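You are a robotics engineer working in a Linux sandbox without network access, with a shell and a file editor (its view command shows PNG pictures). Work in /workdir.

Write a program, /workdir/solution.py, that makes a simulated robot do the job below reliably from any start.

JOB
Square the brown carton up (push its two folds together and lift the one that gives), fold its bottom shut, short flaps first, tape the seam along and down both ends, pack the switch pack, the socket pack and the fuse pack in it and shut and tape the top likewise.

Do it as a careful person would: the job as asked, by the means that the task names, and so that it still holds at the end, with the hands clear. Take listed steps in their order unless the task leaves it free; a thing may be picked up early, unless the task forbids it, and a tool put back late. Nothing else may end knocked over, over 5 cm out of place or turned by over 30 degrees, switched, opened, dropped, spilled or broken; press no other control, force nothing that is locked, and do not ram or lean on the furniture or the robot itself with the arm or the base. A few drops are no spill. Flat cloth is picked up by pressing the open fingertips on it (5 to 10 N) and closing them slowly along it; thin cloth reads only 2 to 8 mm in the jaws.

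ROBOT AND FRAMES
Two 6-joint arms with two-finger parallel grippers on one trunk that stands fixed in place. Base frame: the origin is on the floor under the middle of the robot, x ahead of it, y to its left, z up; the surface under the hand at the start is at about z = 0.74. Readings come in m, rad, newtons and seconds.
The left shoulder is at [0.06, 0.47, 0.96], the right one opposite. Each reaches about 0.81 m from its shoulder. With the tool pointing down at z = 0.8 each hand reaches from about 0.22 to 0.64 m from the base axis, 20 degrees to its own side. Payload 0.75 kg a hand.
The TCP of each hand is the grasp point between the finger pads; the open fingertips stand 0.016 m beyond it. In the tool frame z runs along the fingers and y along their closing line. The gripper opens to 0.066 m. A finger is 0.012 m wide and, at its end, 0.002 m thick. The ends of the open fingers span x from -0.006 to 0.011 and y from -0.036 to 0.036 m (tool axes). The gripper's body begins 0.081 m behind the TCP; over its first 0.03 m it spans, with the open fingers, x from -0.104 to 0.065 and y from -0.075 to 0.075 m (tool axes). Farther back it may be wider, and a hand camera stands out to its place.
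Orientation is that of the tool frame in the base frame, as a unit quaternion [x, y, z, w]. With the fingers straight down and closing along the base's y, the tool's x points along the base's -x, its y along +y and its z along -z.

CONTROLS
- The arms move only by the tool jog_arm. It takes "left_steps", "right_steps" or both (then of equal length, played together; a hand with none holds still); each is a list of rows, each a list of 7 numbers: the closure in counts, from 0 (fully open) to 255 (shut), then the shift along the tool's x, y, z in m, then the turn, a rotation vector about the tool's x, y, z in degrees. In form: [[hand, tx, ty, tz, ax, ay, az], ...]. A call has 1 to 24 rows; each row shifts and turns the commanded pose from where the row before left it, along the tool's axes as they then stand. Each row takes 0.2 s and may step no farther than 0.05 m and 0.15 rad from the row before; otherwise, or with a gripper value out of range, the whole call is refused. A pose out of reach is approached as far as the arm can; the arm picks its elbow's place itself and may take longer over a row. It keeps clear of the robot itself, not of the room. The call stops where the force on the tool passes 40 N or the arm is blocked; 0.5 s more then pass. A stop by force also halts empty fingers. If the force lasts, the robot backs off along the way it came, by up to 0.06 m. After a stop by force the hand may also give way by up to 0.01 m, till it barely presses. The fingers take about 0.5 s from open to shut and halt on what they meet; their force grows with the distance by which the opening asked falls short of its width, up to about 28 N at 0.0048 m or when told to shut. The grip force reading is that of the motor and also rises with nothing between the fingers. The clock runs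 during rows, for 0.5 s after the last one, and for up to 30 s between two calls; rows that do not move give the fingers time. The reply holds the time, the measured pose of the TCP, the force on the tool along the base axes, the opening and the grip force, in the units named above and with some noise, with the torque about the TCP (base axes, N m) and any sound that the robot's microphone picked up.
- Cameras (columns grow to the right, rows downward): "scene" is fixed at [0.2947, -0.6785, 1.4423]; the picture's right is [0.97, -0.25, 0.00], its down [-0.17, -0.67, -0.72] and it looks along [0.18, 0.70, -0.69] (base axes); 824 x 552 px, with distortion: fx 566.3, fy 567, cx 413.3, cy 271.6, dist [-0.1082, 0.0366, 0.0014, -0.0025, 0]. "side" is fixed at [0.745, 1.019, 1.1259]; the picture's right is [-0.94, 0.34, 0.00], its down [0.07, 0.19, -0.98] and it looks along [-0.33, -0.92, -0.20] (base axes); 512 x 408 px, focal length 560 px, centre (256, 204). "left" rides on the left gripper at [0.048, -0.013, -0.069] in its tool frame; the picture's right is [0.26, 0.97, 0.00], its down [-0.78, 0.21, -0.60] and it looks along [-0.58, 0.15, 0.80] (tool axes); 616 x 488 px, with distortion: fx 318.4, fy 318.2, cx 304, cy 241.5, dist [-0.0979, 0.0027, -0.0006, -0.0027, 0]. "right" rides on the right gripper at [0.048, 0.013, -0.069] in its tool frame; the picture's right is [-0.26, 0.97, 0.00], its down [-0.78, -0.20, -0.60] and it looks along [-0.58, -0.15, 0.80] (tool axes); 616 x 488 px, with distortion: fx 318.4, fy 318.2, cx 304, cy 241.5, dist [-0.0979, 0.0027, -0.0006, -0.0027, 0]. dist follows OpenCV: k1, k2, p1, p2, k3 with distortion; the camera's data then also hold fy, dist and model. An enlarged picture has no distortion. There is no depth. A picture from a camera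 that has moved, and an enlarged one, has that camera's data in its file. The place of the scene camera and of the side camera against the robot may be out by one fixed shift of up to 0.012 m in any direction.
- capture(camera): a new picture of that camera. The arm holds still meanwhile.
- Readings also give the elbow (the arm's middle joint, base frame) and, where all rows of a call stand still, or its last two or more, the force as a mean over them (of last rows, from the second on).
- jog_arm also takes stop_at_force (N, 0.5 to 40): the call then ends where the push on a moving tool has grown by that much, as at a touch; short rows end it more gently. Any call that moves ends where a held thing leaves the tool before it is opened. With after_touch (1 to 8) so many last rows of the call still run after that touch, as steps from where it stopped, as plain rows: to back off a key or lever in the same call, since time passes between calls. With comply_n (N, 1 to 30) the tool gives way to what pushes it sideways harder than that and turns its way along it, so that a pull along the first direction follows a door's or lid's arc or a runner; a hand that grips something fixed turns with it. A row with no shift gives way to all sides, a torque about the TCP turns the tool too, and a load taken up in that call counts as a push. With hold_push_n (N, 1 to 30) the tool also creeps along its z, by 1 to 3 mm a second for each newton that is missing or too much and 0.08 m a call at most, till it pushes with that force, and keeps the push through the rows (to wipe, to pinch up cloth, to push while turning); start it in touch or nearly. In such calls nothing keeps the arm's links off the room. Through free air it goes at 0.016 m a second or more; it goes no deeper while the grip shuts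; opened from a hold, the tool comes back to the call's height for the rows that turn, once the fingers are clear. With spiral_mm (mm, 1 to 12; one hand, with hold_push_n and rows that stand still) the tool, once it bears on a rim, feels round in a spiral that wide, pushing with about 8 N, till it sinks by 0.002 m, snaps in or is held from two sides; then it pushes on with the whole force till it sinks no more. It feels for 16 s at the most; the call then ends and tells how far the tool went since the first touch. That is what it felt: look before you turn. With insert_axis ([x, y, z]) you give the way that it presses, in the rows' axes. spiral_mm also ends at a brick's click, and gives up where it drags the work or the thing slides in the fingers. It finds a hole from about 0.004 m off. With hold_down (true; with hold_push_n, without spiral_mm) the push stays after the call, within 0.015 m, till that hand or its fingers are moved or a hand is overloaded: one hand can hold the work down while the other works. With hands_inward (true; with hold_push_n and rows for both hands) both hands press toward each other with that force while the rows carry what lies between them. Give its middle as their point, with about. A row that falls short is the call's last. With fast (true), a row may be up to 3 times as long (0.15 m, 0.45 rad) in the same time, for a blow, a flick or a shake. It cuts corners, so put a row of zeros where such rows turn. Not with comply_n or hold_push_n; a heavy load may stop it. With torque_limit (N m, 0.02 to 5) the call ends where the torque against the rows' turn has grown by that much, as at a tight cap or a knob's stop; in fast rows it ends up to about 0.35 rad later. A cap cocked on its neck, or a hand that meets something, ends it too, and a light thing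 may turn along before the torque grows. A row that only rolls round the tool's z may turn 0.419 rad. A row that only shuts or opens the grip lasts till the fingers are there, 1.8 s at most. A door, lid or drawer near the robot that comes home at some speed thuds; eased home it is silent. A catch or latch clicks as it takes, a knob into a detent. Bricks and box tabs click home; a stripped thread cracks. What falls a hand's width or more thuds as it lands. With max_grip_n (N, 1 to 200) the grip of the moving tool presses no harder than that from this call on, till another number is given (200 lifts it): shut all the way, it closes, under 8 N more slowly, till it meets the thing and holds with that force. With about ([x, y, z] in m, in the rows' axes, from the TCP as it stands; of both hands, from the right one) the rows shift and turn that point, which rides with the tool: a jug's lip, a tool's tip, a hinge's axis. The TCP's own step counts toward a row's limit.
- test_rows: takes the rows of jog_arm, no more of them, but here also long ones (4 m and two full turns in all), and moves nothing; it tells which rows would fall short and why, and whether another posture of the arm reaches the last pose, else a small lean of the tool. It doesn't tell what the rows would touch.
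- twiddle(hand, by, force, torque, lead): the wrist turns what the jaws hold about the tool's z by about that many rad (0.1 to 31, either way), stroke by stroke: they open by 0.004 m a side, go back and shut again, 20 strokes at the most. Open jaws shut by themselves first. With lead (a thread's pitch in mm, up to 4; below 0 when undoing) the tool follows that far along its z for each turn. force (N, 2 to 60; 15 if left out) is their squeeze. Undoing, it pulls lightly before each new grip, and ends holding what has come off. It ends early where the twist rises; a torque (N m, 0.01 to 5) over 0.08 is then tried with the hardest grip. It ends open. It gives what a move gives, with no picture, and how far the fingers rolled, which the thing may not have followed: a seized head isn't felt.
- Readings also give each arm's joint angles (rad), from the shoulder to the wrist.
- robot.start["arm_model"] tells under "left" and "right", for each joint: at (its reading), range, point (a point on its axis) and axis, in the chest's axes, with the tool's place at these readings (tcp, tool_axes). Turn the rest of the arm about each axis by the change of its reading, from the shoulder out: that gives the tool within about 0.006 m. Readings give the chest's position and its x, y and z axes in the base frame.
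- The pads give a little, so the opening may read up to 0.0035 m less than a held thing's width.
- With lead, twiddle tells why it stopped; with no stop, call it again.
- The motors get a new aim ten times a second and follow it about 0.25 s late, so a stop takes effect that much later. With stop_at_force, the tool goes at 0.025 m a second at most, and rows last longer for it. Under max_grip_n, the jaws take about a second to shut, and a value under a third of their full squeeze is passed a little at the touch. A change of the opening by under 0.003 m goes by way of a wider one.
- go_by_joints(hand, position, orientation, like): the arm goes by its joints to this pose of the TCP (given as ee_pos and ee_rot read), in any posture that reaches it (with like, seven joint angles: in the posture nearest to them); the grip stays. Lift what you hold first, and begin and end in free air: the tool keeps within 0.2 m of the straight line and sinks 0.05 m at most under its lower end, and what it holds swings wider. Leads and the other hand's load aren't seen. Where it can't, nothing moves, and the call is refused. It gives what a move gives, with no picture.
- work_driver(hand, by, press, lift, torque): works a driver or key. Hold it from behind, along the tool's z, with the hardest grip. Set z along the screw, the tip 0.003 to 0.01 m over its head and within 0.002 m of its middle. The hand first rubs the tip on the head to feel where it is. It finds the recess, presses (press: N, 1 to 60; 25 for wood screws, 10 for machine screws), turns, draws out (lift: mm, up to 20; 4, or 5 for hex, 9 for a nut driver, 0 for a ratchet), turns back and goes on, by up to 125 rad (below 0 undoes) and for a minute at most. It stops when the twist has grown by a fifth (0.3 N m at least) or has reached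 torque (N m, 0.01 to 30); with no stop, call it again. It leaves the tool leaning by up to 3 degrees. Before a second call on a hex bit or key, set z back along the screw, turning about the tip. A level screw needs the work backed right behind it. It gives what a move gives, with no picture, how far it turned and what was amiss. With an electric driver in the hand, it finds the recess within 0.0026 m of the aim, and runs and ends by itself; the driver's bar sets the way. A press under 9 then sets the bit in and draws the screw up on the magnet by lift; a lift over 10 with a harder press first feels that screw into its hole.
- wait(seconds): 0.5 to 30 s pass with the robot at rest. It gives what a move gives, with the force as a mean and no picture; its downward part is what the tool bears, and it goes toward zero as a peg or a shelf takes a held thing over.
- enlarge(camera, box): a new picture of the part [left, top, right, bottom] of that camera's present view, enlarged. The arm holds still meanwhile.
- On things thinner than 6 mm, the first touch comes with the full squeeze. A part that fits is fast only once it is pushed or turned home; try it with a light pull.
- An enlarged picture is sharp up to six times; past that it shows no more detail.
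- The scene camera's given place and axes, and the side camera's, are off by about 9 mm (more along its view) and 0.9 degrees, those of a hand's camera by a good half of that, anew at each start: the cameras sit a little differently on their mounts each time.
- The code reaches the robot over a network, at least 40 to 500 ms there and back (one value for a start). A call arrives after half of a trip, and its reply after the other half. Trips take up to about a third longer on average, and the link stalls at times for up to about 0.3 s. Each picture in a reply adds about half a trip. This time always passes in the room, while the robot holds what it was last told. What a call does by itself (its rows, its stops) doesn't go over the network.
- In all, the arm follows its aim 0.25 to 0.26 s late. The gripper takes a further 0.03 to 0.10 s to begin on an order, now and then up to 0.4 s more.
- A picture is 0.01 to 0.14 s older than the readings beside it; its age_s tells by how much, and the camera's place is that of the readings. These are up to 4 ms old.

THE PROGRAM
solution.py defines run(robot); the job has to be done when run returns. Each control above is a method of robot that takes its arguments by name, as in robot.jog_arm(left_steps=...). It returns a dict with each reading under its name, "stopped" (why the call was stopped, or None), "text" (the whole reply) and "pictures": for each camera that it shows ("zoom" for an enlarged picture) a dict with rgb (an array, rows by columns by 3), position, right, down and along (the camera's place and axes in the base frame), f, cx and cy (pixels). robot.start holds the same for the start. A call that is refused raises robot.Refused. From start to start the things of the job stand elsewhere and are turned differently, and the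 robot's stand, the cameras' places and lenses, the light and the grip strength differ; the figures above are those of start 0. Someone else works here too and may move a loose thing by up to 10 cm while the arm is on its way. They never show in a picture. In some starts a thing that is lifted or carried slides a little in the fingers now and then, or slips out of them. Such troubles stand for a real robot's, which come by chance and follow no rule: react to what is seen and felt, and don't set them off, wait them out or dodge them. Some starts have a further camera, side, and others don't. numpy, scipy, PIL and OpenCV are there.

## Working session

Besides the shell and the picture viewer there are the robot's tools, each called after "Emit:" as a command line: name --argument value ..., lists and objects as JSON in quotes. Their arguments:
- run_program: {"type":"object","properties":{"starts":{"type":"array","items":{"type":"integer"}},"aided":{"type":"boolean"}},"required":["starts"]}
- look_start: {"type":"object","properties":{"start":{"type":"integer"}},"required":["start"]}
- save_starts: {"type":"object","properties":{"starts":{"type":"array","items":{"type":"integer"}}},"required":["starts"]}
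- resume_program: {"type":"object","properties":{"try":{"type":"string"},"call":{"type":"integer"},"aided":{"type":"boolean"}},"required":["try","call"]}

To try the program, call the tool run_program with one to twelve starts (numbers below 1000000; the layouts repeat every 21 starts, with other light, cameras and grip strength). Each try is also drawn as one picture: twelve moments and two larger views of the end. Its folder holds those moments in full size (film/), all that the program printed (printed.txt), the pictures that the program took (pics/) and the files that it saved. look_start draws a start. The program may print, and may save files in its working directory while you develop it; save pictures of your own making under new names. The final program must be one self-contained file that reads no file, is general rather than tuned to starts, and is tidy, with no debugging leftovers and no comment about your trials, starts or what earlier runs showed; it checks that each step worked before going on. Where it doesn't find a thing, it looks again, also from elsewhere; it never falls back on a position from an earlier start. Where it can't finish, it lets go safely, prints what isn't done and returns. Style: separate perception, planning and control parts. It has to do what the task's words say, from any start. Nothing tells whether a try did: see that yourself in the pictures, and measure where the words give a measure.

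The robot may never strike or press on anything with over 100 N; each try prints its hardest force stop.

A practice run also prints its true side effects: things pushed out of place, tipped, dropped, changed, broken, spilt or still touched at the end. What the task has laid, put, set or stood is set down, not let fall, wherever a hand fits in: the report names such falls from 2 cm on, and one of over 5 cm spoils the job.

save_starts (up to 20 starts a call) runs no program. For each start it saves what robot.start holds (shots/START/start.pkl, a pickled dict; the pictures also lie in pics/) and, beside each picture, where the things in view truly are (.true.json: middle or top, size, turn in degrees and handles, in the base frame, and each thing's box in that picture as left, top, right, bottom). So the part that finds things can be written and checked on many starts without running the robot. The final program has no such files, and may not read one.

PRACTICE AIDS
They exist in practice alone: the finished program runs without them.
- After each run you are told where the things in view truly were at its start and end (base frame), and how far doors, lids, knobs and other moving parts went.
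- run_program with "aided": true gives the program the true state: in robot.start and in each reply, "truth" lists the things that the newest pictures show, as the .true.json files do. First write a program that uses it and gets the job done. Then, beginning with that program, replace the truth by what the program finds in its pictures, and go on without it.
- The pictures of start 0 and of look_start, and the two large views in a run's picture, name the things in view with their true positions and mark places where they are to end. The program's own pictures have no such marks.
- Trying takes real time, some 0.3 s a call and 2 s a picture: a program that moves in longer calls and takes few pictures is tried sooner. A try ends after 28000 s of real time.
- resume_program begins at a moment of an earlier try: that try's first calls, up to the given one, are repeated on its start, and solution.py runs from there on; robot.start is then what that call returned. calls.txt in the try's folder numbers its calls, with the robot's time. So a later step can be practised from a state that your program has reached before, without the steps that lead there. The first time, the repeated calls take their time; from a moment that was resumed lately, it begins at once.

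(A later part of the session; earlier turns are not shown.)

Emit:
run_program --starts '[11,3,9,18]' --aided true

```text
start 11: the program ran to its end; ended at 360 s after 186 calls; force stops 0; side effects: none; picture: runs/073_start11/film.png
truly, at the start (base frame, m): brown carton middle [0.431, -0.031, 0.742], turned -110.0 degrees; switch pack middle [0.415, 0.175, 0.757], turned -99.0 degrees; brown carton inside top [0.389, -0.016, 0.818], turned -110.0 degrees; socket pack middle [0.676, 0.199, 0.759], turned 5.0 degrees; fuse pack middle [0.656, 0.091, 0.757], turned -177.0 degrees; brown carton back bottom flap middle [0.297, -0.142, 0.751], turned to 0.0 degrees (shut 90.0, open 0.0); brown carton back wall middle [0.381, -0.172, 0.751], turned to 178.0 degrees (shut 90.0, open 0.0); brown carton left bottom flap middle [0.363, 0.031, 0.748], turned to 0.0 degrees (shut 90.0, open 0.0); brown carton front bottom flap middle [0.348, -0.001, 0.742], turned to 0.0 degrees (shut 90.0, open 0.0); brown carton back top flap middle [0.464, -0.202, 0.751], turned to 0.0 degrees (shut 90.0, open 0.0); brown carton left wall middle [0.443, 0.002, 0.748], turned to 2.0 degrees (shut 90.0, open 0.0); brown carton front top flap middle [0.515, -0.061, 0.742], turned to 0.0 degrees (shut 90.0, open 0.0); brown carton left top flap middle [0.523, -0.027, 0.748], turned to 0.0 degrees (shut 90.0, open 0.0); red tape gun middle [0.535, -0.358, 0.769], turned -8.0 degrees
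truly, at the end (base frame, m): brown carton middle [0.462, 0.039, 0.742], turned -107.0 degrees; switch pack middle [0.296, 0.273, 0.757], turned -73.0 degrees; brown carton inside top [0.419, 0.052, 0.818], turned -107.0 degrees; socket pack middle [0.676, 0.199, 0.759], turned 5.0 degrees; fuse pack middle [0.449, 0.271, 0.757], turned -163.0 degrees
truly, parts that move: brown carton back bottom flap turns from 90 (shut) to 0 (open) degrees: 0 at the start, 0 to 0.1 on the way, 0.1 at the end; brown carton back wall turns from 90 (shut) to 0 (open) degrees: 178 at the start, 177.9 to 178 on the way, 178 at the end; brown carton left bottom flap turns from 90 (shut) to 0 (open) degrees: 0 at the start, -0.1 to 0 on the way, -0 at the end; brown carton front bottom flap turns from 90 (shut) to 0 (open) degrees: 0 at the start, 0 to 0.4 on the way, 0.3 at the end; brown carton back top flap turns from 90 (shut) to 0 (open) degrees: 0 at the start, 0 to 0.2 on the way, 0.2 at the end; brown carton left wall turns from 90 (shut) to 0 (open) degrees: 2 at the start, 2 to 2.1 on the way, 2 at the end; brown carton front top flap turns from 90 (shut) to 0 (open) degrees: 0 at the start, 0 to 0.4 on the way, 0.3 at the end; brown carton left top flap turns from 90 (shut) to 0 (open) degrees: 0 at the start, -0.1 to 0 on the way, -0.1 at the end
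== 0 look the table over @0 0s ?
40 see survey n16 q[] 10s shift [ 0.007 -0.002 -0.088] err (-1 -1 0 1 0 -0 0 1 -0 -0) (0 0 -0 0 -0)
== 1 square the carton up @41 57s (406 -102 747) y-110 h-0 u0 c2 (0 -0 0 0)
61 ['push_folds:2138', 'square'] STOP stopped in row 4 (left hand): the arm was blocked; the commanded pose is now the measured one
76 ['push_folds:2138', 'square'] STOP stopped in row 4 (left hand): the arm was blocked; the commanded pose is now the measured one
124 ['push_folds:2138', 'square'] STOP stopped in row 4 (left hand): the arm was blocked; the commanded pose is now the measured one
148 ['push_folds:2138', 'square'] STOP stopped in row 4 (left hand): the arm was blocked; the commanded pose is now the measured one
163 ['push_folds:2138', 'square'] STOP stopped in row 4 (left hand): the arm was blocked; the commanded pose is now the measured one
178 ['push_folds:2138', 'square'] STOP stopped in row 4 (left hand): the arm was blocked; the commanded pose is now the measured one
TROUBLE Failure('the carton does not stay square') [('square', 2119)]
end @184 (439 -32 746) y-107 h-0 u-0 c2 (-0 0 0 0)

start 3: the program ran to its end; ended at 1056 s after 450 calls; force stops 0; side effects: none; picture: runs/073_start3/film.png
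truly, at the start (base frame, m): brown carton middle [0.441, -0.016, 0.742], turned -81.0 degrees; switch pack middle [0.394, 0.199, 0.757], turned -23.0 degrees; brown carton inside top [0.397, -0.023, 0.818], turned -81.0 degrees; socket pack middle [0.609, 0.167, 0.759], turned -26.0 degrees; fuse pack middle [0.633, -0.07, 0.757], turned 108.0 degrees; brown carton left bottom flap middle [0.352, 0.006, 0.748], turned to 0.0 degrees (shut 90.0, open 0.0); brown carton back bottom flap middle [0.376, -0.178, 0.751], turned to 0.0 degrees (shut 90.0, open 0.0); brown carton left wall middle [0.436, 0.019, 0.748], turned to 2.0 degrees (shut 90.0, open 0.0); brown carton front bottom flap middle [0.353, -0.03, 0.742], turned to 0.0 degrees (shut 90.0, open 0.0); brown carton right bottom flap middle [0.386, -0.212, 0.744], turned to -0.0 degrees (shut 90.0, open 0.0); brown carton back wall middle [0.464, -0.164, 0.751], turned to 178.0 degrees (shut 90.0, open 0.0); brown carton left top flap middle [0.52, 0.032, 0.748], turned to 0.0 degrees (shut 90.0, open 0.0); brown carton right wall middle [0.47, -0.199, 0.744], turned to 2.0 degrees (shut 90.0, open 0.0); brown carton front top flap middle [0.529, -0.002, 0.742], turned to 0.0 degrees (shut 90.0, open 0.0); brown carton back top flap middle [0.552, -0.151, 0.751], turned to 0.0 degrees (shut 90.0, open 0.0); red tape gun middle [0.43, -0.377, 0.769], turned -2.0 degrees
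truly, at the end (base frame, m): brown carton middle [0.403, -0.01, 0.792], turned -46.0 degrees; switch pack middle [0.385, -0.103, 0.764], turned -46.0 degrees; brown carton inside top [0.347, -0.063, 0.748], turned -46.0 degrees; socket pack middle [0.364, -0.082, 0.8], turned -41.0 degrees; fuse pack middle [0.297, -0.015, 0.792], turned -43.0 degrees
truly, parts that move: brown carton left bottom flap turns from 90 (shut) to 0 (open) degrees: 0 at the start, 0 to 150 on the way, 89.7 at the end; brown carton back bottom flap turns from 90 (shut) to 0 (open) degrees: 0 at the start, -1.5 to 90.3 on the way, 90 at the end; brown carton left wall turns from 90 (shut) to 0 (open) degrees: 2 at the start, 2 to 128.3 on the way, 87.5 at the end; brown carton front bottom flap turns from 90 (shut) to 0 (open) degrees: 0 at the start, -1.5 to 90.3 on the way, 90 at the end; brown carton right bottom flap turns from 90 (shut) to 0 (open) degrees: -0 at the start, -0 to 145.7 on the way, 89.7 at the end; brown carton back wall turns from 90 (shut) to 0 (open) degrees: 178 at the start, 51.7 to 178 on the way, 92.5 at the end; brown carton left top flap turns from 90 (shut) to 0 (open) degrees: 0 at the start, -103.7 to 0 on the way, -59.8 at the end; brown carton right wall turns from 90 (shut) to 0 (open) degrees: 2 at the start, 2 to 128.3 on the way, 87.5 at the end
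== 0 look the table over @0 0s ?
40 see survey n16 q[] 10s shift [-0.003 -0.005 -0.401] err (-1 0 1 -0 1 0 1 -1 -1 0) (-0 1 -1 -0 -0)
== 1 square the carton up @41 60s (454 -90 746) y-81 h-0 u0 c2 (0 -0 0 0)
== 2 stand the carton bottom up @168 263s (375 -31 818) y-84 h-0 u0 c82 (-0 0 0 0)
== 3 fold the bottom shut @185 288s (382 -83 866) y-37 h-90 u0 c88 (-0 0 0 0)
== 4 tape the bottom @222 340s (388 -77 866) y-38 h-90 u0 c88 (90 89 52 52)
  strip |rrr|r|rrr|rrrrrr|r|||r||||r|||||s (-17 0 0) lateral -8 0
== 5 stand the carton on its bottom @294 474s (387 -73 866) y-38 h-90 u0 c87 (90 90 90 90)
== 6 open the top flaps wide @309 501s (376 -70 792) y-45 h90 u0 c93 (-0 0 1 1)
== 7 pack the switch pack @345 541s (372 -71 792) y-46 h90 u-0 c93 (-60 -61 -15 -16)
== 8 pack the socket pack @375 584s (337 -44 792) y-44 h90 u-0 c93 (-60 -60 -15 -16)
== 9 pack the fuse pack @409 637s (343 -53 792) y-44 h90 u-0 c93 (-60 -60 -15 -16)
448 see lying n5 q[0.59, 0.38, 0.47, 0.47, 0.26] 3s FAILED
TROUBLE Failure('not seen') [('<lambda>', 1993), ('pack', 2301), ('find_pack', 1930), ('find_lying', 2640), ('judge', 2618)]
end @448 (350 -65 792) y-46 h90 u-0 c92 (-60 -60 -15 -16)

start 9: the program ran to its end; ended at 1442 s after 568 calls; force stops 0; side effects: none; picture: runs/073_start9/film.png
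truly, at the start (base frame, m): brown carton middle [0.409, -0.151, 0.742], turned -84.0 degrees; switch pack middle [0.35, 0.055, 0.757], turned 62.0 degrees; brown carton inside top [0.365, -0.155, 0.818], turned -84.0 degrees; socket pack middle [0.497, 0.069, 0.759], turned 126.0 degrees; fuse pack middle [0.611, -0.133, 0.757], turned 96.0 degrees; brown carton back wall middle [0.424, -0.3, 0.751], turned to 178.0 degrees (shut 90.0, open 0.0); brown carton back bottom flap middle [0.336, -0.309, 0.751], turned to 0.0 degrees (shut 90.0, open 0.0); brown carton right wall middle [0.428, -0.335, 0.744], turned to 2.0 degrees (shut 90.0, open 0.0); brown carton right bottom flap middle [0.343, -0.344, 0.744], turned to -0.0 degrees (shut 90.0, open 0.0); brown carton back top flap middle [0.513, -0.291, 0.751], turned to 0.0 degrees (shut 90.0, open 0.0); brown carton right top flap middle [0.512, -0.327, 0.744], turned to -0.0 degrees (shut 90.0, open 0.0); brown carton left wall middle [0.406, -0.116, 0.748], turned to 2.0 degrees (shut 90.0, open 0.0); brown carton left bottom flap middle [0.321, -0.125, 0.748], turned to 0.0 degrees (shut 90.0, open 0.0); brown carton front bottom flap middle [0.321, -0.16, 0.742], turned to 0.0 degrees (shut 90.0, open 0.0); brown carton left top flap middle [0.49, -0.108, 0.748], turned to 0.0 degrees (shut 90.0, open 0.0); brown carton front top flap middle [0.498, -0.142, 0.742], turned to 0.0 degrees (shut 90.0, open 0.0)
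truly, at the end (base frame, m): brown carton middle [0.432, -0.039, 0.792], turned -49.0 degrees; switch pack middle [0.408, -0.127, 0.765], turned 130.0 degrees; brown carton inside top [0.374, -0.089, 0.748], turned -49.0 degrees; socket pack middle [0.363, -0.083, 0.799], turned 130.0 degrees; fuse pack middle [0.316, -0.033, 0.793], turned 130.0 degrees
truly, parts that move: brown carton back wall turns from 90 (shut) to 0 (open) degrees: 178 at the start, 45 to 178 on the way, 89.8 at the end; brown carton back bottom flap turns from 90 (shut) to 0 (open) degrees: 0 at the start, 0 to 90.4 on the way, 90 at the end; brown carton right wall turns from 90 (shut) to 0 (open) degrees: 2 at the start, 2 to 135 on the way, 90.2 at the end; brown carton right bottom flap turns from 90 (shut) to 0 (open) degrees: -0 at the start, -0.1 to 150.7 on the way, 89.7 at the end; brown carton back top flap turns from 90 (shut) to 0 (open) degrees: 0 at the start, -32.5 to 80.4 on the way, 45.5 at the end; brown carton right top flap turns from 90 (shut) to 0 (open) degrees: -0 at the start, -103.4 to 92.5 on the way, 86.8 at the end; brown carton left wall turns from 90 (shut) to 0 (open) degrees: 2 at the start, 2 to 135 on the way, 90.2 at the end; brown carton left bottom flap turns from 90 (shut) to 0 (open) degrees: 0 at the start, 0 to 150.5 on the way, 89.7 at the end
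== 0 look the table over @0 0s (417 -225 746) y-84 h-0 u0 c2 (0 -0 0 0)
40 see survey n16 q[] 10s shift [-0.003  0.005  0.843] err (0 -1 -0 0 -0 1 0 0 0 -0) (-0 -1 -0 -0 -1)
== 1 square the carton up @41 67s (417 -225 746) y-84 h-0 u0 c2 (0 -0 0 0)
== 2 stand the carton bottom up @106 173s (371 -218 819) y-88 h-0 u0 c92 (0 0 0 0)
== 3 fold the bottom shut @121 203s (382 -92 866) y-38 h-90 u0 c87 (0 0 0 0)
== 4 tape the bottom @158 261s (384 -92 866) y-35 h-90 u0 c89 (91 91 52 52)
  strip |rrr|r|rrrr|rrrrrr|r||||r|||r|||||s (-20 0 1) lateral -6 1
== 5 stand the carton on its bottom @233 411s (381 -90 866) y-34 h-90 u0 c89 (91 91 90 90)
== 6 open the top flaps wide @248 443s (379 -79 792) y-44 h90 u-0 c91 (0 -0 1 1)
266 see carton n2 q[0.81] 1s err (0 1) -0.2 c0 (0 0 13 2) BAD
== 7 pack the switch pack @284 493s (376 -75 792) y-45 h90 u-0 c91 (-61 -60 -16 -15)
== 8 pack the socket pack @305 530s (374 -76 792) y-45 h90 u-0 c91 (-60 -60 -16 -15)
== 9 pack the fuse pack @334 572s (375 -78 792) y-44 h90 u-0 c91 (-60 -60 -16 -15)
362 see held n2 q[0.35] 0s none err(2 -1 2) err(2 -1 2)
372 see lying n2 q[0.63, 0.62] 1s err (-16 -14) -0.2 BAD
== 10 fold the top shut @372 631s (379 -85 792) y-46 h90 u0 c91 (-61 -60 -16 -15)
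== 11 tape the top @441 717s (376 -91 792) y-49 h90 u-0 c90 (87 87 43 45)
  SNAG the gun is held up |rrr| (96 -7 11) (0 0 12) true(116 -2 6) p59 axle(-1 -1)
  SNAG the gun is held up |rrr| (101 -10 11) (0 0 13) true(118 -9 7) p59 axle(-2 -1)
  SNAG the gun is held up |rrr| (101 -1 11) (0 0 14) true(118 3 6) p59 axle(-1 -1)
  SNAG the gun is held up |rrr| (96 -5 11) (0 0 15) true(118 -3 6) p58 axle(-1 -1)
TROUBLE Failure('the tape does not run over the whole seam') [('tape', 2390)]
end @566 (373 -89 792) y-49 h90 u-0 c90 (87 87 46 46)

start 18: the program ran to its end; ended at 1275 s after 498 calls; force stops 0; side effects: none; picture: runs/073_start18/film.png
truly, at the start (base frame, m): brown carton middle [0.402, -0.021, 0.742], turned -75.0 degrees; switch pack middle [0.401, 0.191, 0.757], turned 82.0 degrees; brown carton inside top [0.359, -0.032, 0.818], turned -75.0 degrees; socket pack middle [0.656, 0.198, 0.759], turned 28.0 degrees; fuse pack middle [0.544, 0.17, 0.757], turned -80.0 degrees; brown carton back wall middle [0.44, -0.166, 0.751], turned to 178.0 degrees (shut 90.0, open 0.0); brown carton back bottom flap middle [0.354, -0.188, 0.751], turned to 0.0 degrees (shut 90.0, open 0.0); brown carton right bottom flap middle [0.366, -0.221, 0.744], turned to -0.0 degrees (shut 90.0, open 0.0); brown carton right wall middle [0.448, -0.2, 0.744], turned to 2.0 degrees (shut 90.0, open 0.0); brown carton back top flap middle [0.526, -0.144, 0.751], turned to 0.0 degrees (shut 90.0, open 0.0); brown carton front bottom flap middle [0.316, -0.043, 0.742], turned to 0.0 degrees (shut 90.0, open 0.0); brown carton right top flap middle [0.531, -0.179, 0.744], turned to -0.0 degrees (shut 90.0, open 0.0); brown carton left bottom flap middle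 [0.311, -0.008, 0.748], turned to 0.0 degrees (shut 90.0, open 0.0); brown carton left wall middle [0.393, 0.013, 0.748], turned to 2.0 degrees (shut 90.0, open 0.0); brown carton front top flap middle [0.488, 0.001, 0.742], turned to 0.0 degrees (shut 90.0, open 0.0); brown carton left top flap middle [0.475, 0.034, 0.748], turned to 0.0 degrees (shut 90.0, open 0.0)
truly, at the end (base frame, m): brown carton middle [0.431, -0.015, 0.792], turned -43.0 degrees; switch pack middle [0.416, -0.108, 0.764], turned -44.0 degrees; brown carton inside top [0.379, -0.071, 0.748], turned -43.0 degrees; socket pack middle [0.415, -0.108, 0.8], turned -45.0 degrees; fuse pack middle [0.339, -0.035, 0.764], turned -44.0 degrees
truly, parts that move: brown carton back wall turns from 90 (shut) to 0 (open) degrees: 178 at the start, 45 to 178 on the way, 90.5 at the end; brown carton back bottom flap turns from 90 (shut) to 0 (open) degrees: 0 at the start, -1.5 to 90.4 on the way, 90 at the end; brown carton right bottom flap turns from 90 (shut) to 0 (open) degrees: -0 at the start, -0 to 150.7 on the way, 89.7 at the end; brown carton right wall turns from 90 (shut) to 0 (open) degrees: 2 at the start, 2 to 135 on the way, 89.5 at the end; brown carton back top flap turns from 90 (shut) to 0 (open) degrees: 0 at the start, -31.4 to 90.3 on the way, 90 at the end; brown carton front bottom flap turns from 90 (shut) to 0 (open) degrees: 0 at the start, -1.3 to 90.4 on the way, 90 at the end; brown carton right top flap turns from 90 (shut) to 0 (open) degrees: -0 at the start, -102.6 to 104.3 on the way, 89.9 at the end; brown carton left bottom flap turns from 90 (shut) to 0 (open) degrees: 0 at the start, 0 to 149.7 on the way, 89.7 at the end
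== 0 look the table over @0 0s (421 -93 746) y-76 h-0 u0 c2 (0 -0 0 0)
40 see survey n16 q[] 10s shift [-0.002 -0.002 -0.334] err (0 -0 -0 -1 -0 1 -0 -0 0 1) (-0 -0 -0 0 -0)
== 1 square the carton up @41 65s (421 -93 746) y-76 h-0 u0 c2 (0 -0 0 0)
== 2 stand the carton bottom up @74 118s (427 -104 819) y-76 h-0 u0 c93 (-0 -0 0 0)
== 3 fold the bottom shut @90 147s (384 -83 866) y-37 h-90 u0 c87 (-0 -0 0 0)
== 4 tape the bottom @128 211s (385 -77 866) y-36 h-90 u0 c89 (90 91 52 52)
  strip |rrr|r|rrrr|rrrrrr|||||r|||r|||||s (-12 0 3) lateral -11 -2
== 5 stand the carton on its bottom @200 361s (379 -73 866) y-34 h-90 u0 c89 (90 91 90 90)
== 6 open the top flaps wide @218 397s (380 -67 792) y-43 h90 u-0 c91 (-0 -0 0 1)
== 7 pack the switch pack @256 450s (376 -66 792) y-45 h90 u-0 c91 (-59 -60 -16 -16)
== 8 pack the socket pack @278 491s (375 -67 792) y-45 h90 u-0 c91 (-59 -60 -16 -16)
292 see held n2 q[0.3] 0s none err(-0 -1 1) err(-0 -1 1)
== 9 pack the fuse pack @304 537s (375 -67 792) y-45 h90 u-0 c91 (-59 -60 -16 -16)
333 see held n2 q[0.38] 0s none err(-4 3 -1) err(-4 3 -1)
344 see lying n2 q[0.0, 0.56] 1s err (-17 17) 0.1 BAD
== 10 fold the top shut @344 598s (375 -67 792) y-45 h90 u-0 c91 (-60 -60 -16 -16)
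372 ['tuck:2277', 'fold_top'] STOP stopped in row 2 (right hand): the held thing left the tool; the commanded pose is now the measured one
== 11 tape the top @415 684s (370 -73 792) y-48 h90 u-0 c90 (87 87 51 52)
  strip |rrr||rrr|rrrrrr|r|||r|r||||r|s (-8 0 6) lateral -7 0
end @496 (379 -72 792) y-43 h90 u-0 c90 (90 90 90 90)
```

```bash
cd /workdir && sed -n '42,135p' runs/073_start11/log.txt | cut -c1-210
```

```text
41 t0 capt survey:2630
40 see survey n16 q[] 10s shift [ 0.007 -0.002 -0.088] err (-1 -1 0 1 0 -0 0 1 -0 -0) (0 0 -0 0 -0)
== 1 square the carton up @41 57s (406 -102 747) y-110 h-0 u0 c2 (0 -0 0 0)
42 t108 jog_ begin_alone:2030<slide L24(684 99 972) F(-14 8 -2) w32 | (406 -101 746) y-110 h-0 u-0 c2 (0 -0 0 0)
43 t109 jog_ begin_alone:2030<slide L4(666 83 856) F(-16 12 1) w32 | (406 -101 746) y-110 h-0 u-0 c2 (0 -0 0 0)
44 t110 go_b begin_alone:2030<slide L0(664 87 840) F(1 -1 4) w32 | (406 -101 746) y-110 h-0 u-0 c2 (0 -0 0 0)
45 t112 jog_ slide:2038<slide_pack L4(663 87 786) F(1 -1 3) w32 | (406 -101 746) y-110 h-0 u-0 c2 (0 -0 0 0)
46 t113 jog_ slide:2039<slide_pack L4(664 89 778) F(-1 1 16) w32 | (406 -101 746) y-110 h-0 u-0 c2 (0 -0 0 0)
47 t116 jog_ slide:2041<slide_pack L13(587 132 778) F(7 -4 7) w32 | (406 -101 746) y-110 h-0 u-0 c2 (0 -0 0 0)
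48 t119 jog_ slide:2042<slide_pack L8(588 133 834) F(-0 -1 -5) w32 | (406 -101 746) y-110 h-0 u-0 c2 (0 -0 0 0)
49 t122 jog_ look:1846<find_lying L10(558 176 888) F(0 -0 -5) w66 | (406 -101 746) y-110 h-0 u-0 c2 (0 -0 0 0)
50 t0 capt take:1761<take
51 t127 jog_ look:1846<find_lying L22(445 5 940) F(-7 16 0) w66 | (406 -101 746) y-110 h-0 u-0 c2 (0 -0 0 0)
52 t0 capt take:1761<take
52 see lying n2 q[0.76, 0.85] 1s err (0 1) 0.0 
53 t133 jog_ begin:2023<push_folds L24(519 -69 880) F(11 -8 -6) w0 | (406 -101 746) y-110 h-0 u-0 c2 (0 -0 0 0)
54 t135 jog_ begin:2023<push_folds L8(480 84 797) F(11 -6 -4) w0 | (406 -101 746) y-110 h-0 u-0 c2 (0 -0 0 0)
55 t140 jog_ begin:2023<push_folds R19(346 -290 807) F(1 1 1) w10 | (406 -101 746) y-110 h-0 u-0 c2 (0 -0 0 0)
56 t140 go_b begin:2023<push_folds R0(343 -295 802) F(4 0 -3) w10 | (406 -101 746) y-110 h-0 u-0 c2 (0 -0 0 0)
57 t142 jog_ push_folds:2135<square L4(481 83 749) F(-9 6 4) w0 R4(343 -295 750) F(-3 -1 5) w10 | (406 -101 746) y-110 h-0 u-0 c2 (0 -0 0 0)
58 t143 jog_ push_folds:2136<square L3(479 78 745) F(-8 6 3) w0 R3(346 -291 745) F(-3 -3 4) w10 | (406 -101 746) y-110 h-0 u-0 c2 (0 -0 0 0)
59 t145 jog_ push_folds:2137<square L6(477 69 745) F(-10 10 5) w0 R6(349 -284 744) F(-8 -8 5) w9 | (407 -103 746) y-110 h-0 u-0 c2 (0 -0 0 0)
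60 t146 jog_ push_folds:2137<square L3(478 69 742) F(-3 6 8) w0 R3(349 -284 743) F(-10 -11 18) w10 | (408 -102 746) y-110 h-0 u-0 c2 (0 -0 0 0)
61 t148 jog_ push_folds:2138<square L4(478 69 742) F(2 -1 0) w0 R4(349 -283 742) F(-3 -2 3) w9 | (408 -102 746) y-110 h-0 u-0 c2 (0 -0 0 0)
61 ['push_folds:2138', 'square'] STOP stopped in row 4 (left hand): the arm was blocked; the commanded pose is now the measured one
62 t150 jog_ push_folds:2143<square L4(482 80 759) F(11 -6 -6) w0 R4(346 -293 755) F(4 2 -5) w10 | (408 -102 746) y-110 h-0 u-0 c2 (0 -0 0 0)
63 t151 jog_ push_folds:2144<square L4(483 80 812) F(2 -2 -3) w0 R4(347 -294 808) F(-1 0 -5) w10 | (408 -102 746) y-110 h-0 u-0 c2 (0 -0 0 0)
64 t153 jog_ look:1846<find_carton L8(482 35 1011) F(1 -0 -4) w66 | (408 -102 746) y-110 h-0 u-0 c2 (0 -0 0 0)
65 t156 jog_ look:1846<find_carton R7(350 -292 976) F(6 -0 -1) w66 | (408 -102 746) y-110 h-0 u-0 c2 (0 -0 0 0)
66 t0 capt take:1761<take
67 t0 capt take:1761<take
67 see carton n2 q[0.89] 1s err (-1 0) -0.1 c0 (0 0 0 0) 
68 t159 jog_ begin:2023<push_folds L6(484 81 815) F(0 -1 2) w0 | (408 -102 746) y-110 h-0 u-0 c2 (0 -0 0 0)
69 t160 go_b begin:2023<push_folds L0(482 83 803) F(-10 6 1) w0 | (408 -102 746) y-110 h-0 u-0 c2 (0 -0 0 0)
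70 t162 jog_ begin:2023<push_folds R5(346 -293 807) F(-5 0 3) w12 | (408 -102 746) y-110 h-0 u-0 c2 (0 -0 0 0)
71 t162 go_b begin:2023<push_folds R0(344 -296 802) F(-4 -2 1) w12 | (408 -102 746) y-110 h-0 u-0 c2 (0 -0 0 0)
72 t164 jog_ push_folds:2135<square L4(483 82 751) F(-6 5 3) w0 R4(344 -295 751) F(-3 -2 4) w12 | (408 -102 746) y-110 h-0 u-0 c2 (0 -0 0 0)
73 t165 jog_ push_folds:2136<square L3(481 78 744) F(-10 7 3) w0 R3(346 -291 745) F(-3 -3 4) w12 | (408 -102 746) y-110 h-0 u-0 c2 (0 -0 0 0)
74 t167 jog_ push_folds:2137<square L6(480 69 745) F(-9 12 5) w0 R6(349 -284 744) F(-10 -8 7) w11 | (410 -103 747) y-110 h-0 u-0 c2 (0 -0 0 0)
75 t168 jog_ push_folds:2137<square L3(481 69 744) F(-2 9 10) w0 R3(350 -284 743) F(-11 -10 12) w11 | (410 -103 746) y-110 h-0 u-0 c2 (0 -0 0 0)
76 t170 jog_ push_folds:2138<square L4(482 69 742) F(6 -2 0) w0 R4(351 -283 743) F(-3 -2 4) w11 | (411 -101 746) y-110 h-0 u-0 c2 (0 -0 0 0)
76 ['push_folds:2138', 'square'] STOP stopped in row 4 (left hand): the arm was blocked; the commanded pose is now the measured one
77 t171 jog_ push_folds:2143<square L4(484 80 760) F(12 -7 -5) w0 R4(346 -293 755) F(4 2 -6) w12 | (411 -101 746) y-110 h-0 u-0 c2 (0 -0 0 0)
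78 t173 jog_ push_folds:2144<square L4(484 80 812) F(-0 1 -4) w0 R4(348 -293 808) F(-2 -0 -5) w12 | (411 -101 746) y-110 h-0 u-0 c2 (0 -0 0 0)
79 t175 jog_ look:1846<find_carton L8(480 34 1011) F(0 1 -5) w66 | (411 -101 746) y-110 h-0 u-0 c2 (0 -0 0 0)
80 t177 jog_ look:1846<find_carton R7(352 -291 977) F(7 -0 -1) w66 | (411 -101 746) y-110 h-0 u-0 c2 (0 -0 0 0)
81 t0 capt take:1761<take
82 t0 capt take:1761<take
82 see carton n2 q[0.94] 1s err (-0 2) 0.1 c0 (0 0 0 0) 
83 t184 jog_ begin:2023<push_folds L24(688 140 1016) F(-3 3 2) w0 | (411 -101 746) y-110 h-0 u-0 c2 (0 -0 0 0)
84 t188 jog_ begin:2023<push_folds L16(489 83 815) F(1 -1 3) w0 | (411 -101 746) y-110 h-0 u-0 c2 (0 -0 0 0)
85 t189 go_b begin:2023<push_folds L0(486 85 801) F(-12 7 2) w0 | (411 -101 746) y-110 h-0 u-0 c2 (0 -0 0 0)
86 t190 jog_ begin:2023<push_folds R5(350 -289 807) F(-5 -1 3) w6 | (411 -101 746) y-110 h-0 u-0 c2 (0 -0 0 0)
87 t191 go_b begin:2023<push_folds R0(346 -292 802) F(1 -0 1) w6 | (411 -101 746) y-110 h-0 u-0 c2 (0 -0 0 0)
88 t193 jog_ push_folds:2135<square L4(487 85 750) F(-10 6 4) w0 R4(346 -291 751) F(-4 -2 4) w6 | (411 -101 746) y-110 h-0 u-0 c2 (0 -0 0 0)
89 t194 jog_ push_folds:2136<square L3(487 81 745) F(-10 8 4) w0 R3(349 -287 744) F(-3 -3 4) w6 | (411 -101 746) y-110 h-0 u-0 c2 (0 -0 0 0)
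90 t196 jog_ push_folds:2137<square L6(482 68 747) F(-10 10 5) w0 R6(352 -279 744) F(-6 -6 4) w5 | (413 -101 746) y-110 h-0 u-0 c2 (0 -0 0 0)
91 t197 jog_ push_folds:2137<square L3(482 65 747) F(-5 8 10) w0 R3(353 -278 742) F(-6 -6 6) w6 | (414 -99 746) y-110 h-0 u-0 c2 (0 -0 0 0)
92 t199 jog_ push_folds:2138<square L4(434 14 751) F(-0 10 7) w0 R4(348 -257 746) F(-4 -8 -4) w5 | (408 -80 748) y-110 h-0 u1 c2 (-0 0 0 -0)
93 t202 jog_ push_folds:2140<square L11(431 9 759) F(-3 11 12) w0 R11(351 -255 778) F(-2 -7 -10) w5 | (409 -78 765) y-110 h-0 u6 c2 (-0 0 0 -0)
94 t204 jog_ push_folds:2141<square L10(448 28 749) F(-1 -2 4) w0 R10(357 -249 818) F(-0 -0 -6) w6 | (421 -70 746) y-109 h-0 u-0 c2 (-0 0 0 0)
95 t208 jog_ push_folds:2143<square L15(484 82 749) F(7 -6 -4) w0 R15(343 -291 749) F(-2 0 1) w6 | (454 -30 746) y-108 h-0 u-0 c2 (-0 0 0 0)
96 t210 jog_ push_folds:2144<square L4(488 84 801) F(7 -5 -4) w0 R4(348 -291 804) F(-1 0 -5) w6 | (453 -30 746) y-108 h-0 u-0 c2 (-0 0 0 0)
97 t212 jog_ look:1846<find_carton L9(386 46 1001) F(-0 1 -5) w66 | (453 -30 746) y-108 h-0 u-0 c2 (-0 0 0 0)
98 t215 jog_ look:1846<find_carton R7(355 -288 973) F(6 2 1) w66 | (453 -30 746) y-108 h-0 u-0 c2 (-0 0 0 0)
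99 t0 capt take:1761<take
100 t0 capt take:1761<take
100 see carton n2 q[0.97] 1s err (-1 2) -0.3 c0 (0 0 -0 -0) 
101 t220 jog_ begin_alone:2030<slide L13(587 131 839) F(-12 10 1) w66 | (453 -30 746) y-108 h-0 u-0 c2 (-0 0 0 0)
102 t222 jog_ slide:2038<slide_pack L4(586 133 784) F(2 -1 3) w66 | (453 -30 746) y-108 h-0 u-0 c2 (-0 0 0 0)
103 t223 jog_ slide:2039<slide_pack L4(584 135 776) F(5 -5 16) w66 | (453 -30 746) y-108 h-0 u-0 c2 (-0 0 0 0)
104 t228 jog_ slide:2041<slide_pack L24(464 255 776) F(7 -5 8) w65 | (453 -31 746) y-107 h-0 u0 c2 (-0 0 0 0)
105 t231 jog_ slide:2042<slide_pack L8(466 254 836) F(-1 0 -5) w66 | (453 -31 746) y-107 h-0 u0 c2 (-0 0 0 0)
106 t233 jog_ look:1846<find_lying L6(466 202 889) F(-1 -0 -5) w66 | (453 -31 746) y-107 h-0 u0 c2 (-0 0 0 0)
107 t0 capt take:1761<take
108 t236 jog_ look:1846<find_lying L12(480 382 991) F(9 1 0) w66 | (453 -31 746) y-107 h-0 u0 c2 (-0 0 0 0)
109 t0 capt take:1761<take
109 see lying n2 q[0.71, 0.67] 1s err (1 0) 0.4 
110 t242 jog_ begin_alone:2030<slide L17(422 171 835) F(-8 6 1) w66 | (453 -31 746) y-107 h-0 u0 c2 (-0 0 0 0)
111 t243 jog_ slide:2038<slide_pack L4(422 172 780) F(1 1 2) w66 | (453 -31 746) y-107 h-0 u0 c2 (-0 0 0 0)
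112 t244 jog_ slide:2039<slide_pack L4(421 173 773) F(1 -0 16) w66 | (453 -31 746) y-107 h-0 u0 c2 (-0 0 0 0)
113 t248 jog_ slide:2041<slide_pack L14(334 204 773) F(9 -4 6) w66 | (453 -31 746) y-107 h-0 u0 c2 (-0 0 0 0)
114 t250 jog_ slide:2042<slide_pack L8(333 201 834) F(-1 -0 -5) w66 | (453 -31 746) y-107 h-0 u0 c2 (-0 0 0 0)
115 t252 jog_ look:1846<find_lying L4(290 177 890) F(0 0 -5) w66 | (453 -31 746) y-107 h-0 u0 c2 (-0 0 0 0)
116 t0 capt take:1761<take
116 see lying n1 q[0.95] 1s err (1 1) -0.8 
117 t255 jog_ begin:2023<push_folds L10(523 162 803) F(-11 5 2) w0 | (453 -31 746) y-107 h-0 u0 c2 (-0 0 0 0)
118 t256 go_b begin:2023<push_folds L0(521 159 802) F(-7 3 3) w0 | (453 -31 746) y-107 h-0 u0 c2 (-0 0 0 0)
119 t258 jog_ begin:2023<push_folds R6(397 -224 805) F(-5 -2 2) w10 | (453 -31 746) y-107 h-0 u0 c2 (-0 0 0 0)
120 t259 jog_ push_folds:2135<square L4(522 159 750) F(-10 5 3) w0 R4(397 -222 752) F(-4 -2 4) w10 | (453 -31 746) y-107 h-0 u0 c2 (-0 0 0 0)
121 t260 jog_ push_folds:2136<square L3(521 155 745) F(-9 5 4) w0 R3(400 -219 746) F(-4 -3 5) w10 | (453 -31 746) y-107 h-0 u0 c2 (-0 0 0 0)
122 t262 jog_ push_folds:2137<square L6(518 145 745) F(-9 8 5) w0 R6(403 -212 746) F(-8 -10 6) w9 | (455 -30 746) y-107 h-0 u0 c2 (-0 0 0 0)
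123 t264 jog_ push_folds:2137<square L3(521 146 744) F(-1 5 8) w0 R3(403 -211 743) F(-7 -10 10) w9 | (456 -28 746) y-107 h-0 u0 c2 (-0 0 0 0)
124 t265 jog_ push_folds:2138<square L4(523 147 744) F(3 -1 0) w0 R4(404 -210 743) F(2 1 2) w10 | (458 -27 746) y-107 h-0 u-0 c2 (-0 0 0 0)
```

View /workdir/runs/073_start18/film.png

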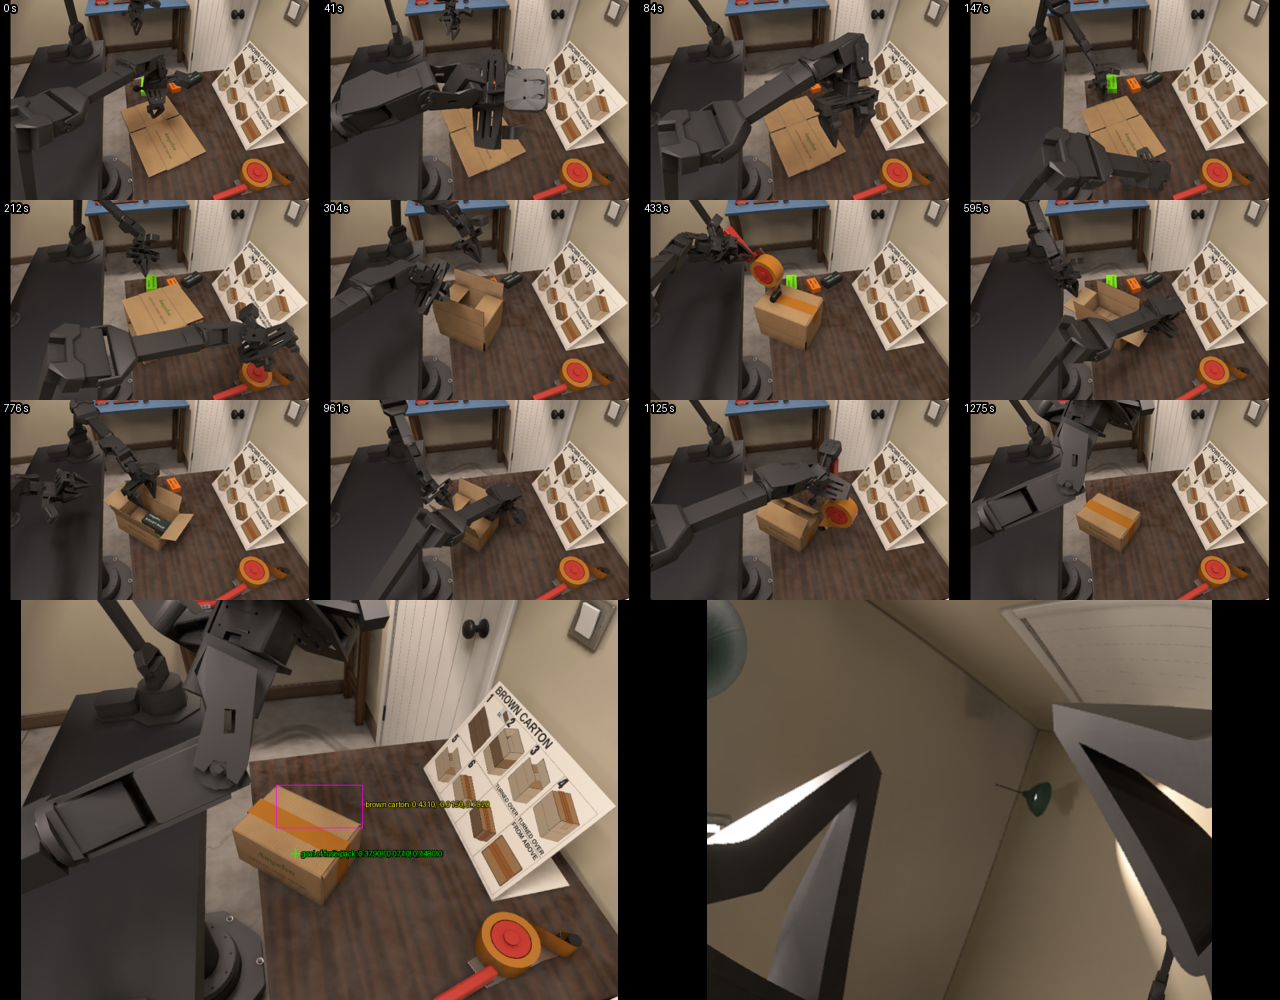

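```bash
cd /workdir; grep -l "arm was blocked" runs/*/printed.txt | tr '\n' ' '; echo; grep "push_folds\|see carton" runs/073_start3/log.txt | grep -v "begin" | cut -c1-200 | head -70
```

```text
runs/010_start14/printed.txt runs/039_start19/printed.txt runs/060_start19/printed.txt runs/063_start11/printed.txt runs/073_start11/printed.txt 
63 see carton n2 q[0.76] 1s err (-0 -1) -0.2 c1 (0 0 -0 0) 
73 t182 jog_ push_folds:2135<square L4(360 173 752) F(-5 4 4) w0 R4(379 -227 751) F(-6 -2 4) w9 | (370 -19 746) y-87 h-0 u-0 c2 (0 -0 0 0)
74 t183 jog_ push_folds:2136<square L3(360 170 744) F(-4 4 4) w0 R3(377 -222 746) F(-6 -3 4) w9 | (370 -19 746) y-87 h-0 u-0 c2 (0 -0 0 0)
75 t185 jog_ push_folds:2137<square L6(359 162 743) F(-7 10 5) w0 R6(377 -213 747) F(-8 -7 6) w8 | (370 -19 746) y-86 h-0 u0 c2 (0 -0 0 0)
76 t186 jog_ push_folds:2137<square L3(360 161 743) F(-9 12 14) w0 R3(378 -213 745) F(-2 -8 11) w8 | (371 -19 746) y-86 h-0 u0 c2 (0 -0 0 0)
77 t188 jog_ push_folds:2138<square L4(360 161 743) F(-4 26 10) w0 R4(378 -212 746) F(1 -23 9) w6 | (371 -19 746) y-86 h-0 u0 c2 (0 -0 0 0)
78 t190 jog_ push_folds:2140<square L10(360 160 743) F(-8 27 8) w0 R10(378 -209 773) F(4 -21 -2) w6 | (371 -19 760) y-86 h-0 u0 c12 (0 -0 0 0)
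79 t193 jog_ push_folds:2141<square L10(361 160 743) F(-5 13 6) w0 R10(378 -195 815) F(1 -12 -1) w8 | (372 -11 781) y-86 h-0 u0 c30 (0 -0 0 0)
80 t199 jog_ push_folds:2146<square L24(360 107 746) F(2 -0 2) w0 R24(372 -130 891) F(-6 -8 2) w9 | (368 -5 820) y-85 h-0 u-1 c88 (0 -0 0 0)
81 t202 jog_ push_folds:2146<square L12(366 113 746) F(2 4 -0) w0 R12(375 -85 885) F(-7 -13 0) w8 | (373 9 821) y-86 h-0 u-2 c112 (0 -0 0 0)
82 t206 jog_ push_folds:2147<square L15(355 168 779) F(6 -4 -6) w0 R15(372 -57 872) F(-5 -6 1) w9 | (371 26 809) y-85 h-0 u0 c120 (-0 -0 0 0)
83 t208 jog_ shift:859<push_folds L6(355 204 880) F(-1 -1 -6) w0 | (371 26 808) y-85 h-0 u0 c120 (-0 -0 0 0)
84 t209 jog_ shift:859<push_folds R2(370 -52 870) F(0 2 8) w10 | (371 29 807) y-85 h-0 u0 c122 (-0 -0 0 0)
85 t217 wait push_folds:2152<square L0(357 204 882) F(-0 -1 -4) w0 R0(369 -51 869) F(0 2 6) w10 | (371 29 807) y-85 h-0 u0 c122 (-0 -0 0 0)
86 t221 jog_ shift:859<push_folds R15(373 -117 991) F(-0 1 -6) w9 | (374 -13 815) y-86 h-0 u0 c74 (-0 -0 0 0)
90 see carton n2 q[0.83] 1s err (-1 -1) 0.0 c1 (0 0 -0 0) 
94 t232 jog_ push_folds:2135<square L4(362 125 750) F(-5 3 5) w0 R4(382 -167 893) F(2 1 4) w12 | (374 -13 815) y-86 h-0 u0 c74 (-0 -0 0 0)
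95 t234 jog_ push_folds:2136<square L3(363 122 745) F(-4 4 5) w0 R3(380 -163 886) F(-1 -2 2) w12 | (374 -13 815) y-86 h-0 u0 c74 (-0 -0 0 0)
96 t236 jog_ push_folds:2137<square L6(365 111 745) F(-6 8 4) w0 R6(381 -148 890) F(-8 -6 5) w12 | (374 -13 817) y-85 h-0 u-1 c78 (-0 -0 0 0)
97 t237 jog_ push_folds:2137<square L3(364 111 741) F(-5 7 4) w0 R3(381 -146 891) F(5 1 10) w12 | (374 -12 817) y-85 h-0 u0 c78 (-0 -0 0 0)
98 t238 jog_ push_folds:2138<square L4(365 111 741) F(0 6 4) w0 R4(380 -146 891) F(1 -2 7) w12 | (374 -12 817) y-85 h-0 u0 c79 (-0 -0 0 0)
99 t240 jog_ push_folds:2140<square L3(365 110 741) F(0 6 2) w0 R3(380 -146 891) F(2 -3 9) w12 | (375 -12 817) y-86 h-0 u0 c79 (-0 -0 0 0)
100 t241 jog_ push_folds:2141<square L2(365 110 741) F(1 6 3) w0 R2(380 -146 891) F(2 -1 8) w12 | (375 -12 817) y-86 h-0 u0 c79 (-0 -0 0 0)
101 t246 jog_ push_folds:2146<square L20(365 113 745) F(2 4 2) w0 R20(377 -78 884) F(-7 -11 0) w12 | (375 6 818) y-85 h-0 u-3 c115 (-0 -0 0 0)
102 t249 jog_ push_folds:2147<square L15(356 169 775) F(4 -2 -7) w0 R15(377 -56 871) F(-6 -6 2) w12 | (373 19 807) y-83 h-0 u0 c123 (-0 -0 0 0)
103 t251 jog_ shift:859<push_folds L6(354 208 875) F(1 -2 -6) w0 | (373 19 807) y-83 h-0 u0 c123 (-0 -0 0 0)
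104 t252 jog_ shift:859<push_folds R2(375 -52 866) F(3 2 7) w12 | (371 20 805) y-83 h-0 u0 c126 (-0 -0 0 0)
105 t261 wait push_folds:2152<square L0(355 209 877) F(1 -0 -3) w0 R0(374 -52 865) F(2 2 6) w12 | (370 20 804) y-83 h-0 u0 c126 (-0 -0 0 0)
106 t265 jog_ shift:859<push_folds R15(379 -116 989) F(-1 0 -5) w12 | (373 -15 817) y-84 h-0 u-0 c80 (-0 -0 0 0)
110 see carton n2 q[0.85] 1s err (1 -0) -0.6 c-0 (0 0 -0 0) 
113 t276 jog_ push_folds:2135<square L4(359 116 750) F(-4 4 5) w0 R4(386 -160 898) F(2 2 4) w6 | (373 -15 817) y-84 h-0 u-0 c80 (-0 -0 0 0)
114 t278 jog_ push_folds:2136<square L3(360 113 743) F(-4 4 4) w0 R3(383 -156 890) F(-0 -1 3) w6 | (373 -15 817) y-84 h-0 u-0 c80 (-0 -0 0 0)
115 t280 jog_ push_folds:2137<square L6(359 101 745) F(-5 5 4) w0 R6(382 -143 891) F(-7 -6 1) w6 | (374 -16 818) y-84 h-0 u-0 c84 (-0 -0 0 0)
116 t281 jog_ push_folds:2137<square L3(356 99 742) F(-3 4 5) w0 R3(382 -141 891) F(4 0 6) w6 | (374 -16 818) y-84 h-0 u-0 c85 (-0 -0 0 0)
117 t282 jog_ push_folds:2138<square L4(354 97 741) F(-4 4 2) w0 R4(381 -139 892) F(2 -0 6) w7 | (374 -15 819) y-84 h-0 u-0 c86 (-0 -0 0 0)
118 t284 jog_ push_folds:2140<square L3(355 97 741) F(-4 4 1) w0 R3(381 -139 891) F(2 -1 6) w7 | (373 -15 818) y-84 h-0 u-0 c86 (-0 -0 0 0)
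119 t285 jog_ push_folds:2141<square L2(355 97 741) F(-4 4 1) w0 R2(381 -139 891) F(3 -1 4) w7 | (373 -15 818) y-84 h-0 u-0 c86 (-0 -0 0 0)
120 t289 jog_ push_folds:2146<square L17(360 99 743) F(-0 4 0) w0 R17(381 -90 884) F(-7 -12 1) w5 | (378 -10 822) y-84 h-0 u-2 c123 (-0 -0 0 0)
121 t293 jog_ push_folds:2147<square L15(352 160 774) F(5 -4 -7) w0 R15(379 -63 871) F(-4 -5 2) w6 | (375 17 807) y-83 h-0 u0 c122 (-0 -0 0 0)
122 t294 jog_ shift:859<push_folds L6(346 197 875) F(5 -4 -5) w0 | (375 17 807) y-83 h-0 u0 c122 (-0 -0 0 0)
123 t296 jog_ shift:859<push_folds R2(374 -58 868) F(3 3 7) w7 | (375 20 806) y-83 h-0 u0 c124 (-0 -0 0 0)
124 t304 wait push_folds:2152<square L0(345 198 875) F(3 -2 -3) w0 R0(374 -58 866) F(1 3 7) w7 | (375 19 805) y-84 h-0 u-0 c125 (-0 0 0 0)
125 t308 jog_ shift:859<push_folds R15(382 -125 990) F(-1 0 -6) w6 | (377 -20 817) y-84 h-0 u0 c80 (-0 -0 0 0)
129 see carton n2 q[0.85] 1s err (-0 -0) -0.3 c-0 (0 0 -0 0) 
133 t320 jog_ push_folds:2135<square L4(359 112 747) F(-4 4 5) w0 R4(387 -164 897) F(0 0 4) w10 | (377 -20 817) y-84 h-0 u0 c80 (-0 -0 0 0)
134 t322 jog_ push_folds:2136<square L3(362 108 741) F(-4 3 5) w0 R3(387 -161 891) F(1 0 4) w10 | (377 -20 817) y-84 h-0 u0 c80 (-0 -0 0 0)
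135 t324 jog_ push_folds:2137<square L6(363 94 744) F(-5 6 4) w0 R6(382 -149 890) F(-8 -4 -0) w10 | (377 -21 818) y-84 h-0 u0 c85 (-0 -0 0 0)
136 t325 jog_ push_folds:2137<square L3(361 93 741) F(-2 4 6) w0 R3(383 -147 890) F(4 0 7) w10 | (377 -20 818) y-84 h-0 u0 c85 (-0 -0 0 0)
137 t326 jog_ push_folds:2138<square L4(361 92 741) F(-3 6 5) w0 R4(383 -146 890) F(-1 -3 7) w10 | (377 -20 818) y-84 h-0 u0 c86 (-0 -0 0 0)
138 t328 jog_ push_folds:2140<square L3(361 92 741) F(-3 5 4) w0 R3(383 -146 890) F(1 -3 6) w10 | (377 -20 818) y-84 h-0 u0 c86 (-0 -0 0 0)
139 t329 jog_ push_folds:2141<square L2(361 92 741) F(-4 5 3) w0 R2(383 -146 890) F(-0 -2 7) w10 | (377 -20 818) y-84 h-0 u0 c86 (-0 -0 0 0)
140 t333 jog_ push_folds:2146<square L17(366 95 743) F(-0 5 -0) w0 R17(383 -95 883) F(-6 -14 -0) w9 | (382 -16 824) y-84 h-0 u-2 c125 (-0 -0 0 0)
141 t336 jog_ push_folds:2147<square L15(354 154 774) F(6 -4 -6) w0 R15(380 -68 869) F(-5 -6 1) w10 | (378 13 807) y-83 h-0 u0 c122 (-0 -0 0 0)
142 t338 jog_ shift:859<push_folds L6(353 194 874) F(4 -2 -5) w0 | (378 13 807) y-83 h-0 u0 c122 (-0 0 0 0)
143 t340 jog_ shift:859<push_folds R2(379 -63 865) F(1 3 7) w11 | (378 16 805) y-83 h-0 u0 c125 (-0 0 0 0)
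144 t348 wait push_folds:2152<square L0(352 195 875) F(2 -2 -4) w0 R0(378 -63 864) F(0 4 7) w11 | (377 15 805) y-83 h-0 u0 c125 (-0 0 0 0)
145 t352 jog_ shift:859<push_folds R15(382 -129 989) F(-1 0 -5) w10 | (378 -24 817) y-85 h-0 u0 c80 (-0 0 0 0)
149 see carton n2 q[0.86] 1s err (0 0) -0.1 c-0 (0 0 -0 0) 
152 t363 jog_ push_folds:2135<square L4(361 104 747) F(-5 3 5) w0 R4(388 -170 897) F(2 0 3) w14 | (378 -24 817) y-85 h-0 u0 c80 (-0 0 0 0)
153 t364 jog_ push_folds:2136<square L3(364 103 741) F(-6 6 8) w0 R3(384 -166 888) F(-3 -2 2) w14 | (378 -24 817) y-85 h-0 u0 c80 (-0 0 0 0)
154 t366 jog_ push_folds:2137<square L6(364 91 742) F(-5 6 4) w0 R6(385 -151 890) F(-7 -6 -0) w14 | (378 -23 818) y-84 h-0 u0 c85 (-0 0 0 0)
155 t368 jog_ push_folds:2137<square L3(364 90 741) F(-2 5 6) w0 R3(384 -150 889) F(2 0 6) w14 | (378 -22 818) y-84 h-0 u0 c86 (-0 0 0 0)
156 t369 jog_ push_folds:2138<square L4(364 90 741) F(-6 8 7) w0 R4(384 -148 890) F(3 0 6) w14 | (378 -21 818) y-84 h-0 u0 c87 (-0 0 0 0)
157 t370 jog_ push_folds:2140<square L3(364 90 741) F(-5 9 7) w0 R3(384 -148 889) F(3 -0 6) w14 | (378 -21 818) y-84 h-0 u0 c87 (-0 0 0 0)
158 t371 jog_ push_folds:2141<square L2(364 90 741) F(-4 9 6) w0 R2(384 -148 889) F(4 0 6) w14 | (378 -21 818) y-84 h-0 u0 c87 (-0 0 0 0)
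159 t376 jog_ push_folds:2146<square L17(365 90 741) F(-3 5 -0) w0 R17(385 -100 883) F(-6 -14 0) w13 | (381 -23 827) y-83 h-1 u-1 c128 (-0 0 0 0)
160 t379 jog_ push_folds:2147<square L15(358 149 773) F(4 -4 -7) w0 R15(382 -71 869) F(-6 -6 2) w14 | (374 11 807) y-84 h-0 u-0 c122 (-0 0 0 0)
161 t381 jog_ shift:859<push_folds L6(355 187 873) F(6 -4 -4) w0 | (374 11 807) y-84 h-0 u-0 c122 (-0 0 0 0)
162 t382 jog_ shift:859<push_folds R2(382 -67 866) F(2 2 6) w14 | (374 13 806) y-84 h-0 u-0 c124 (-0 0 0 0)
163 t391 wait push_folds:2152<square L0(354 189 873) F(5 -2 -4) w0 R0(380 -68 863) F(1 -0 6) w14 | (374 11 805) y-84 h-0 u0 c125 (-0 0 0 0)
```

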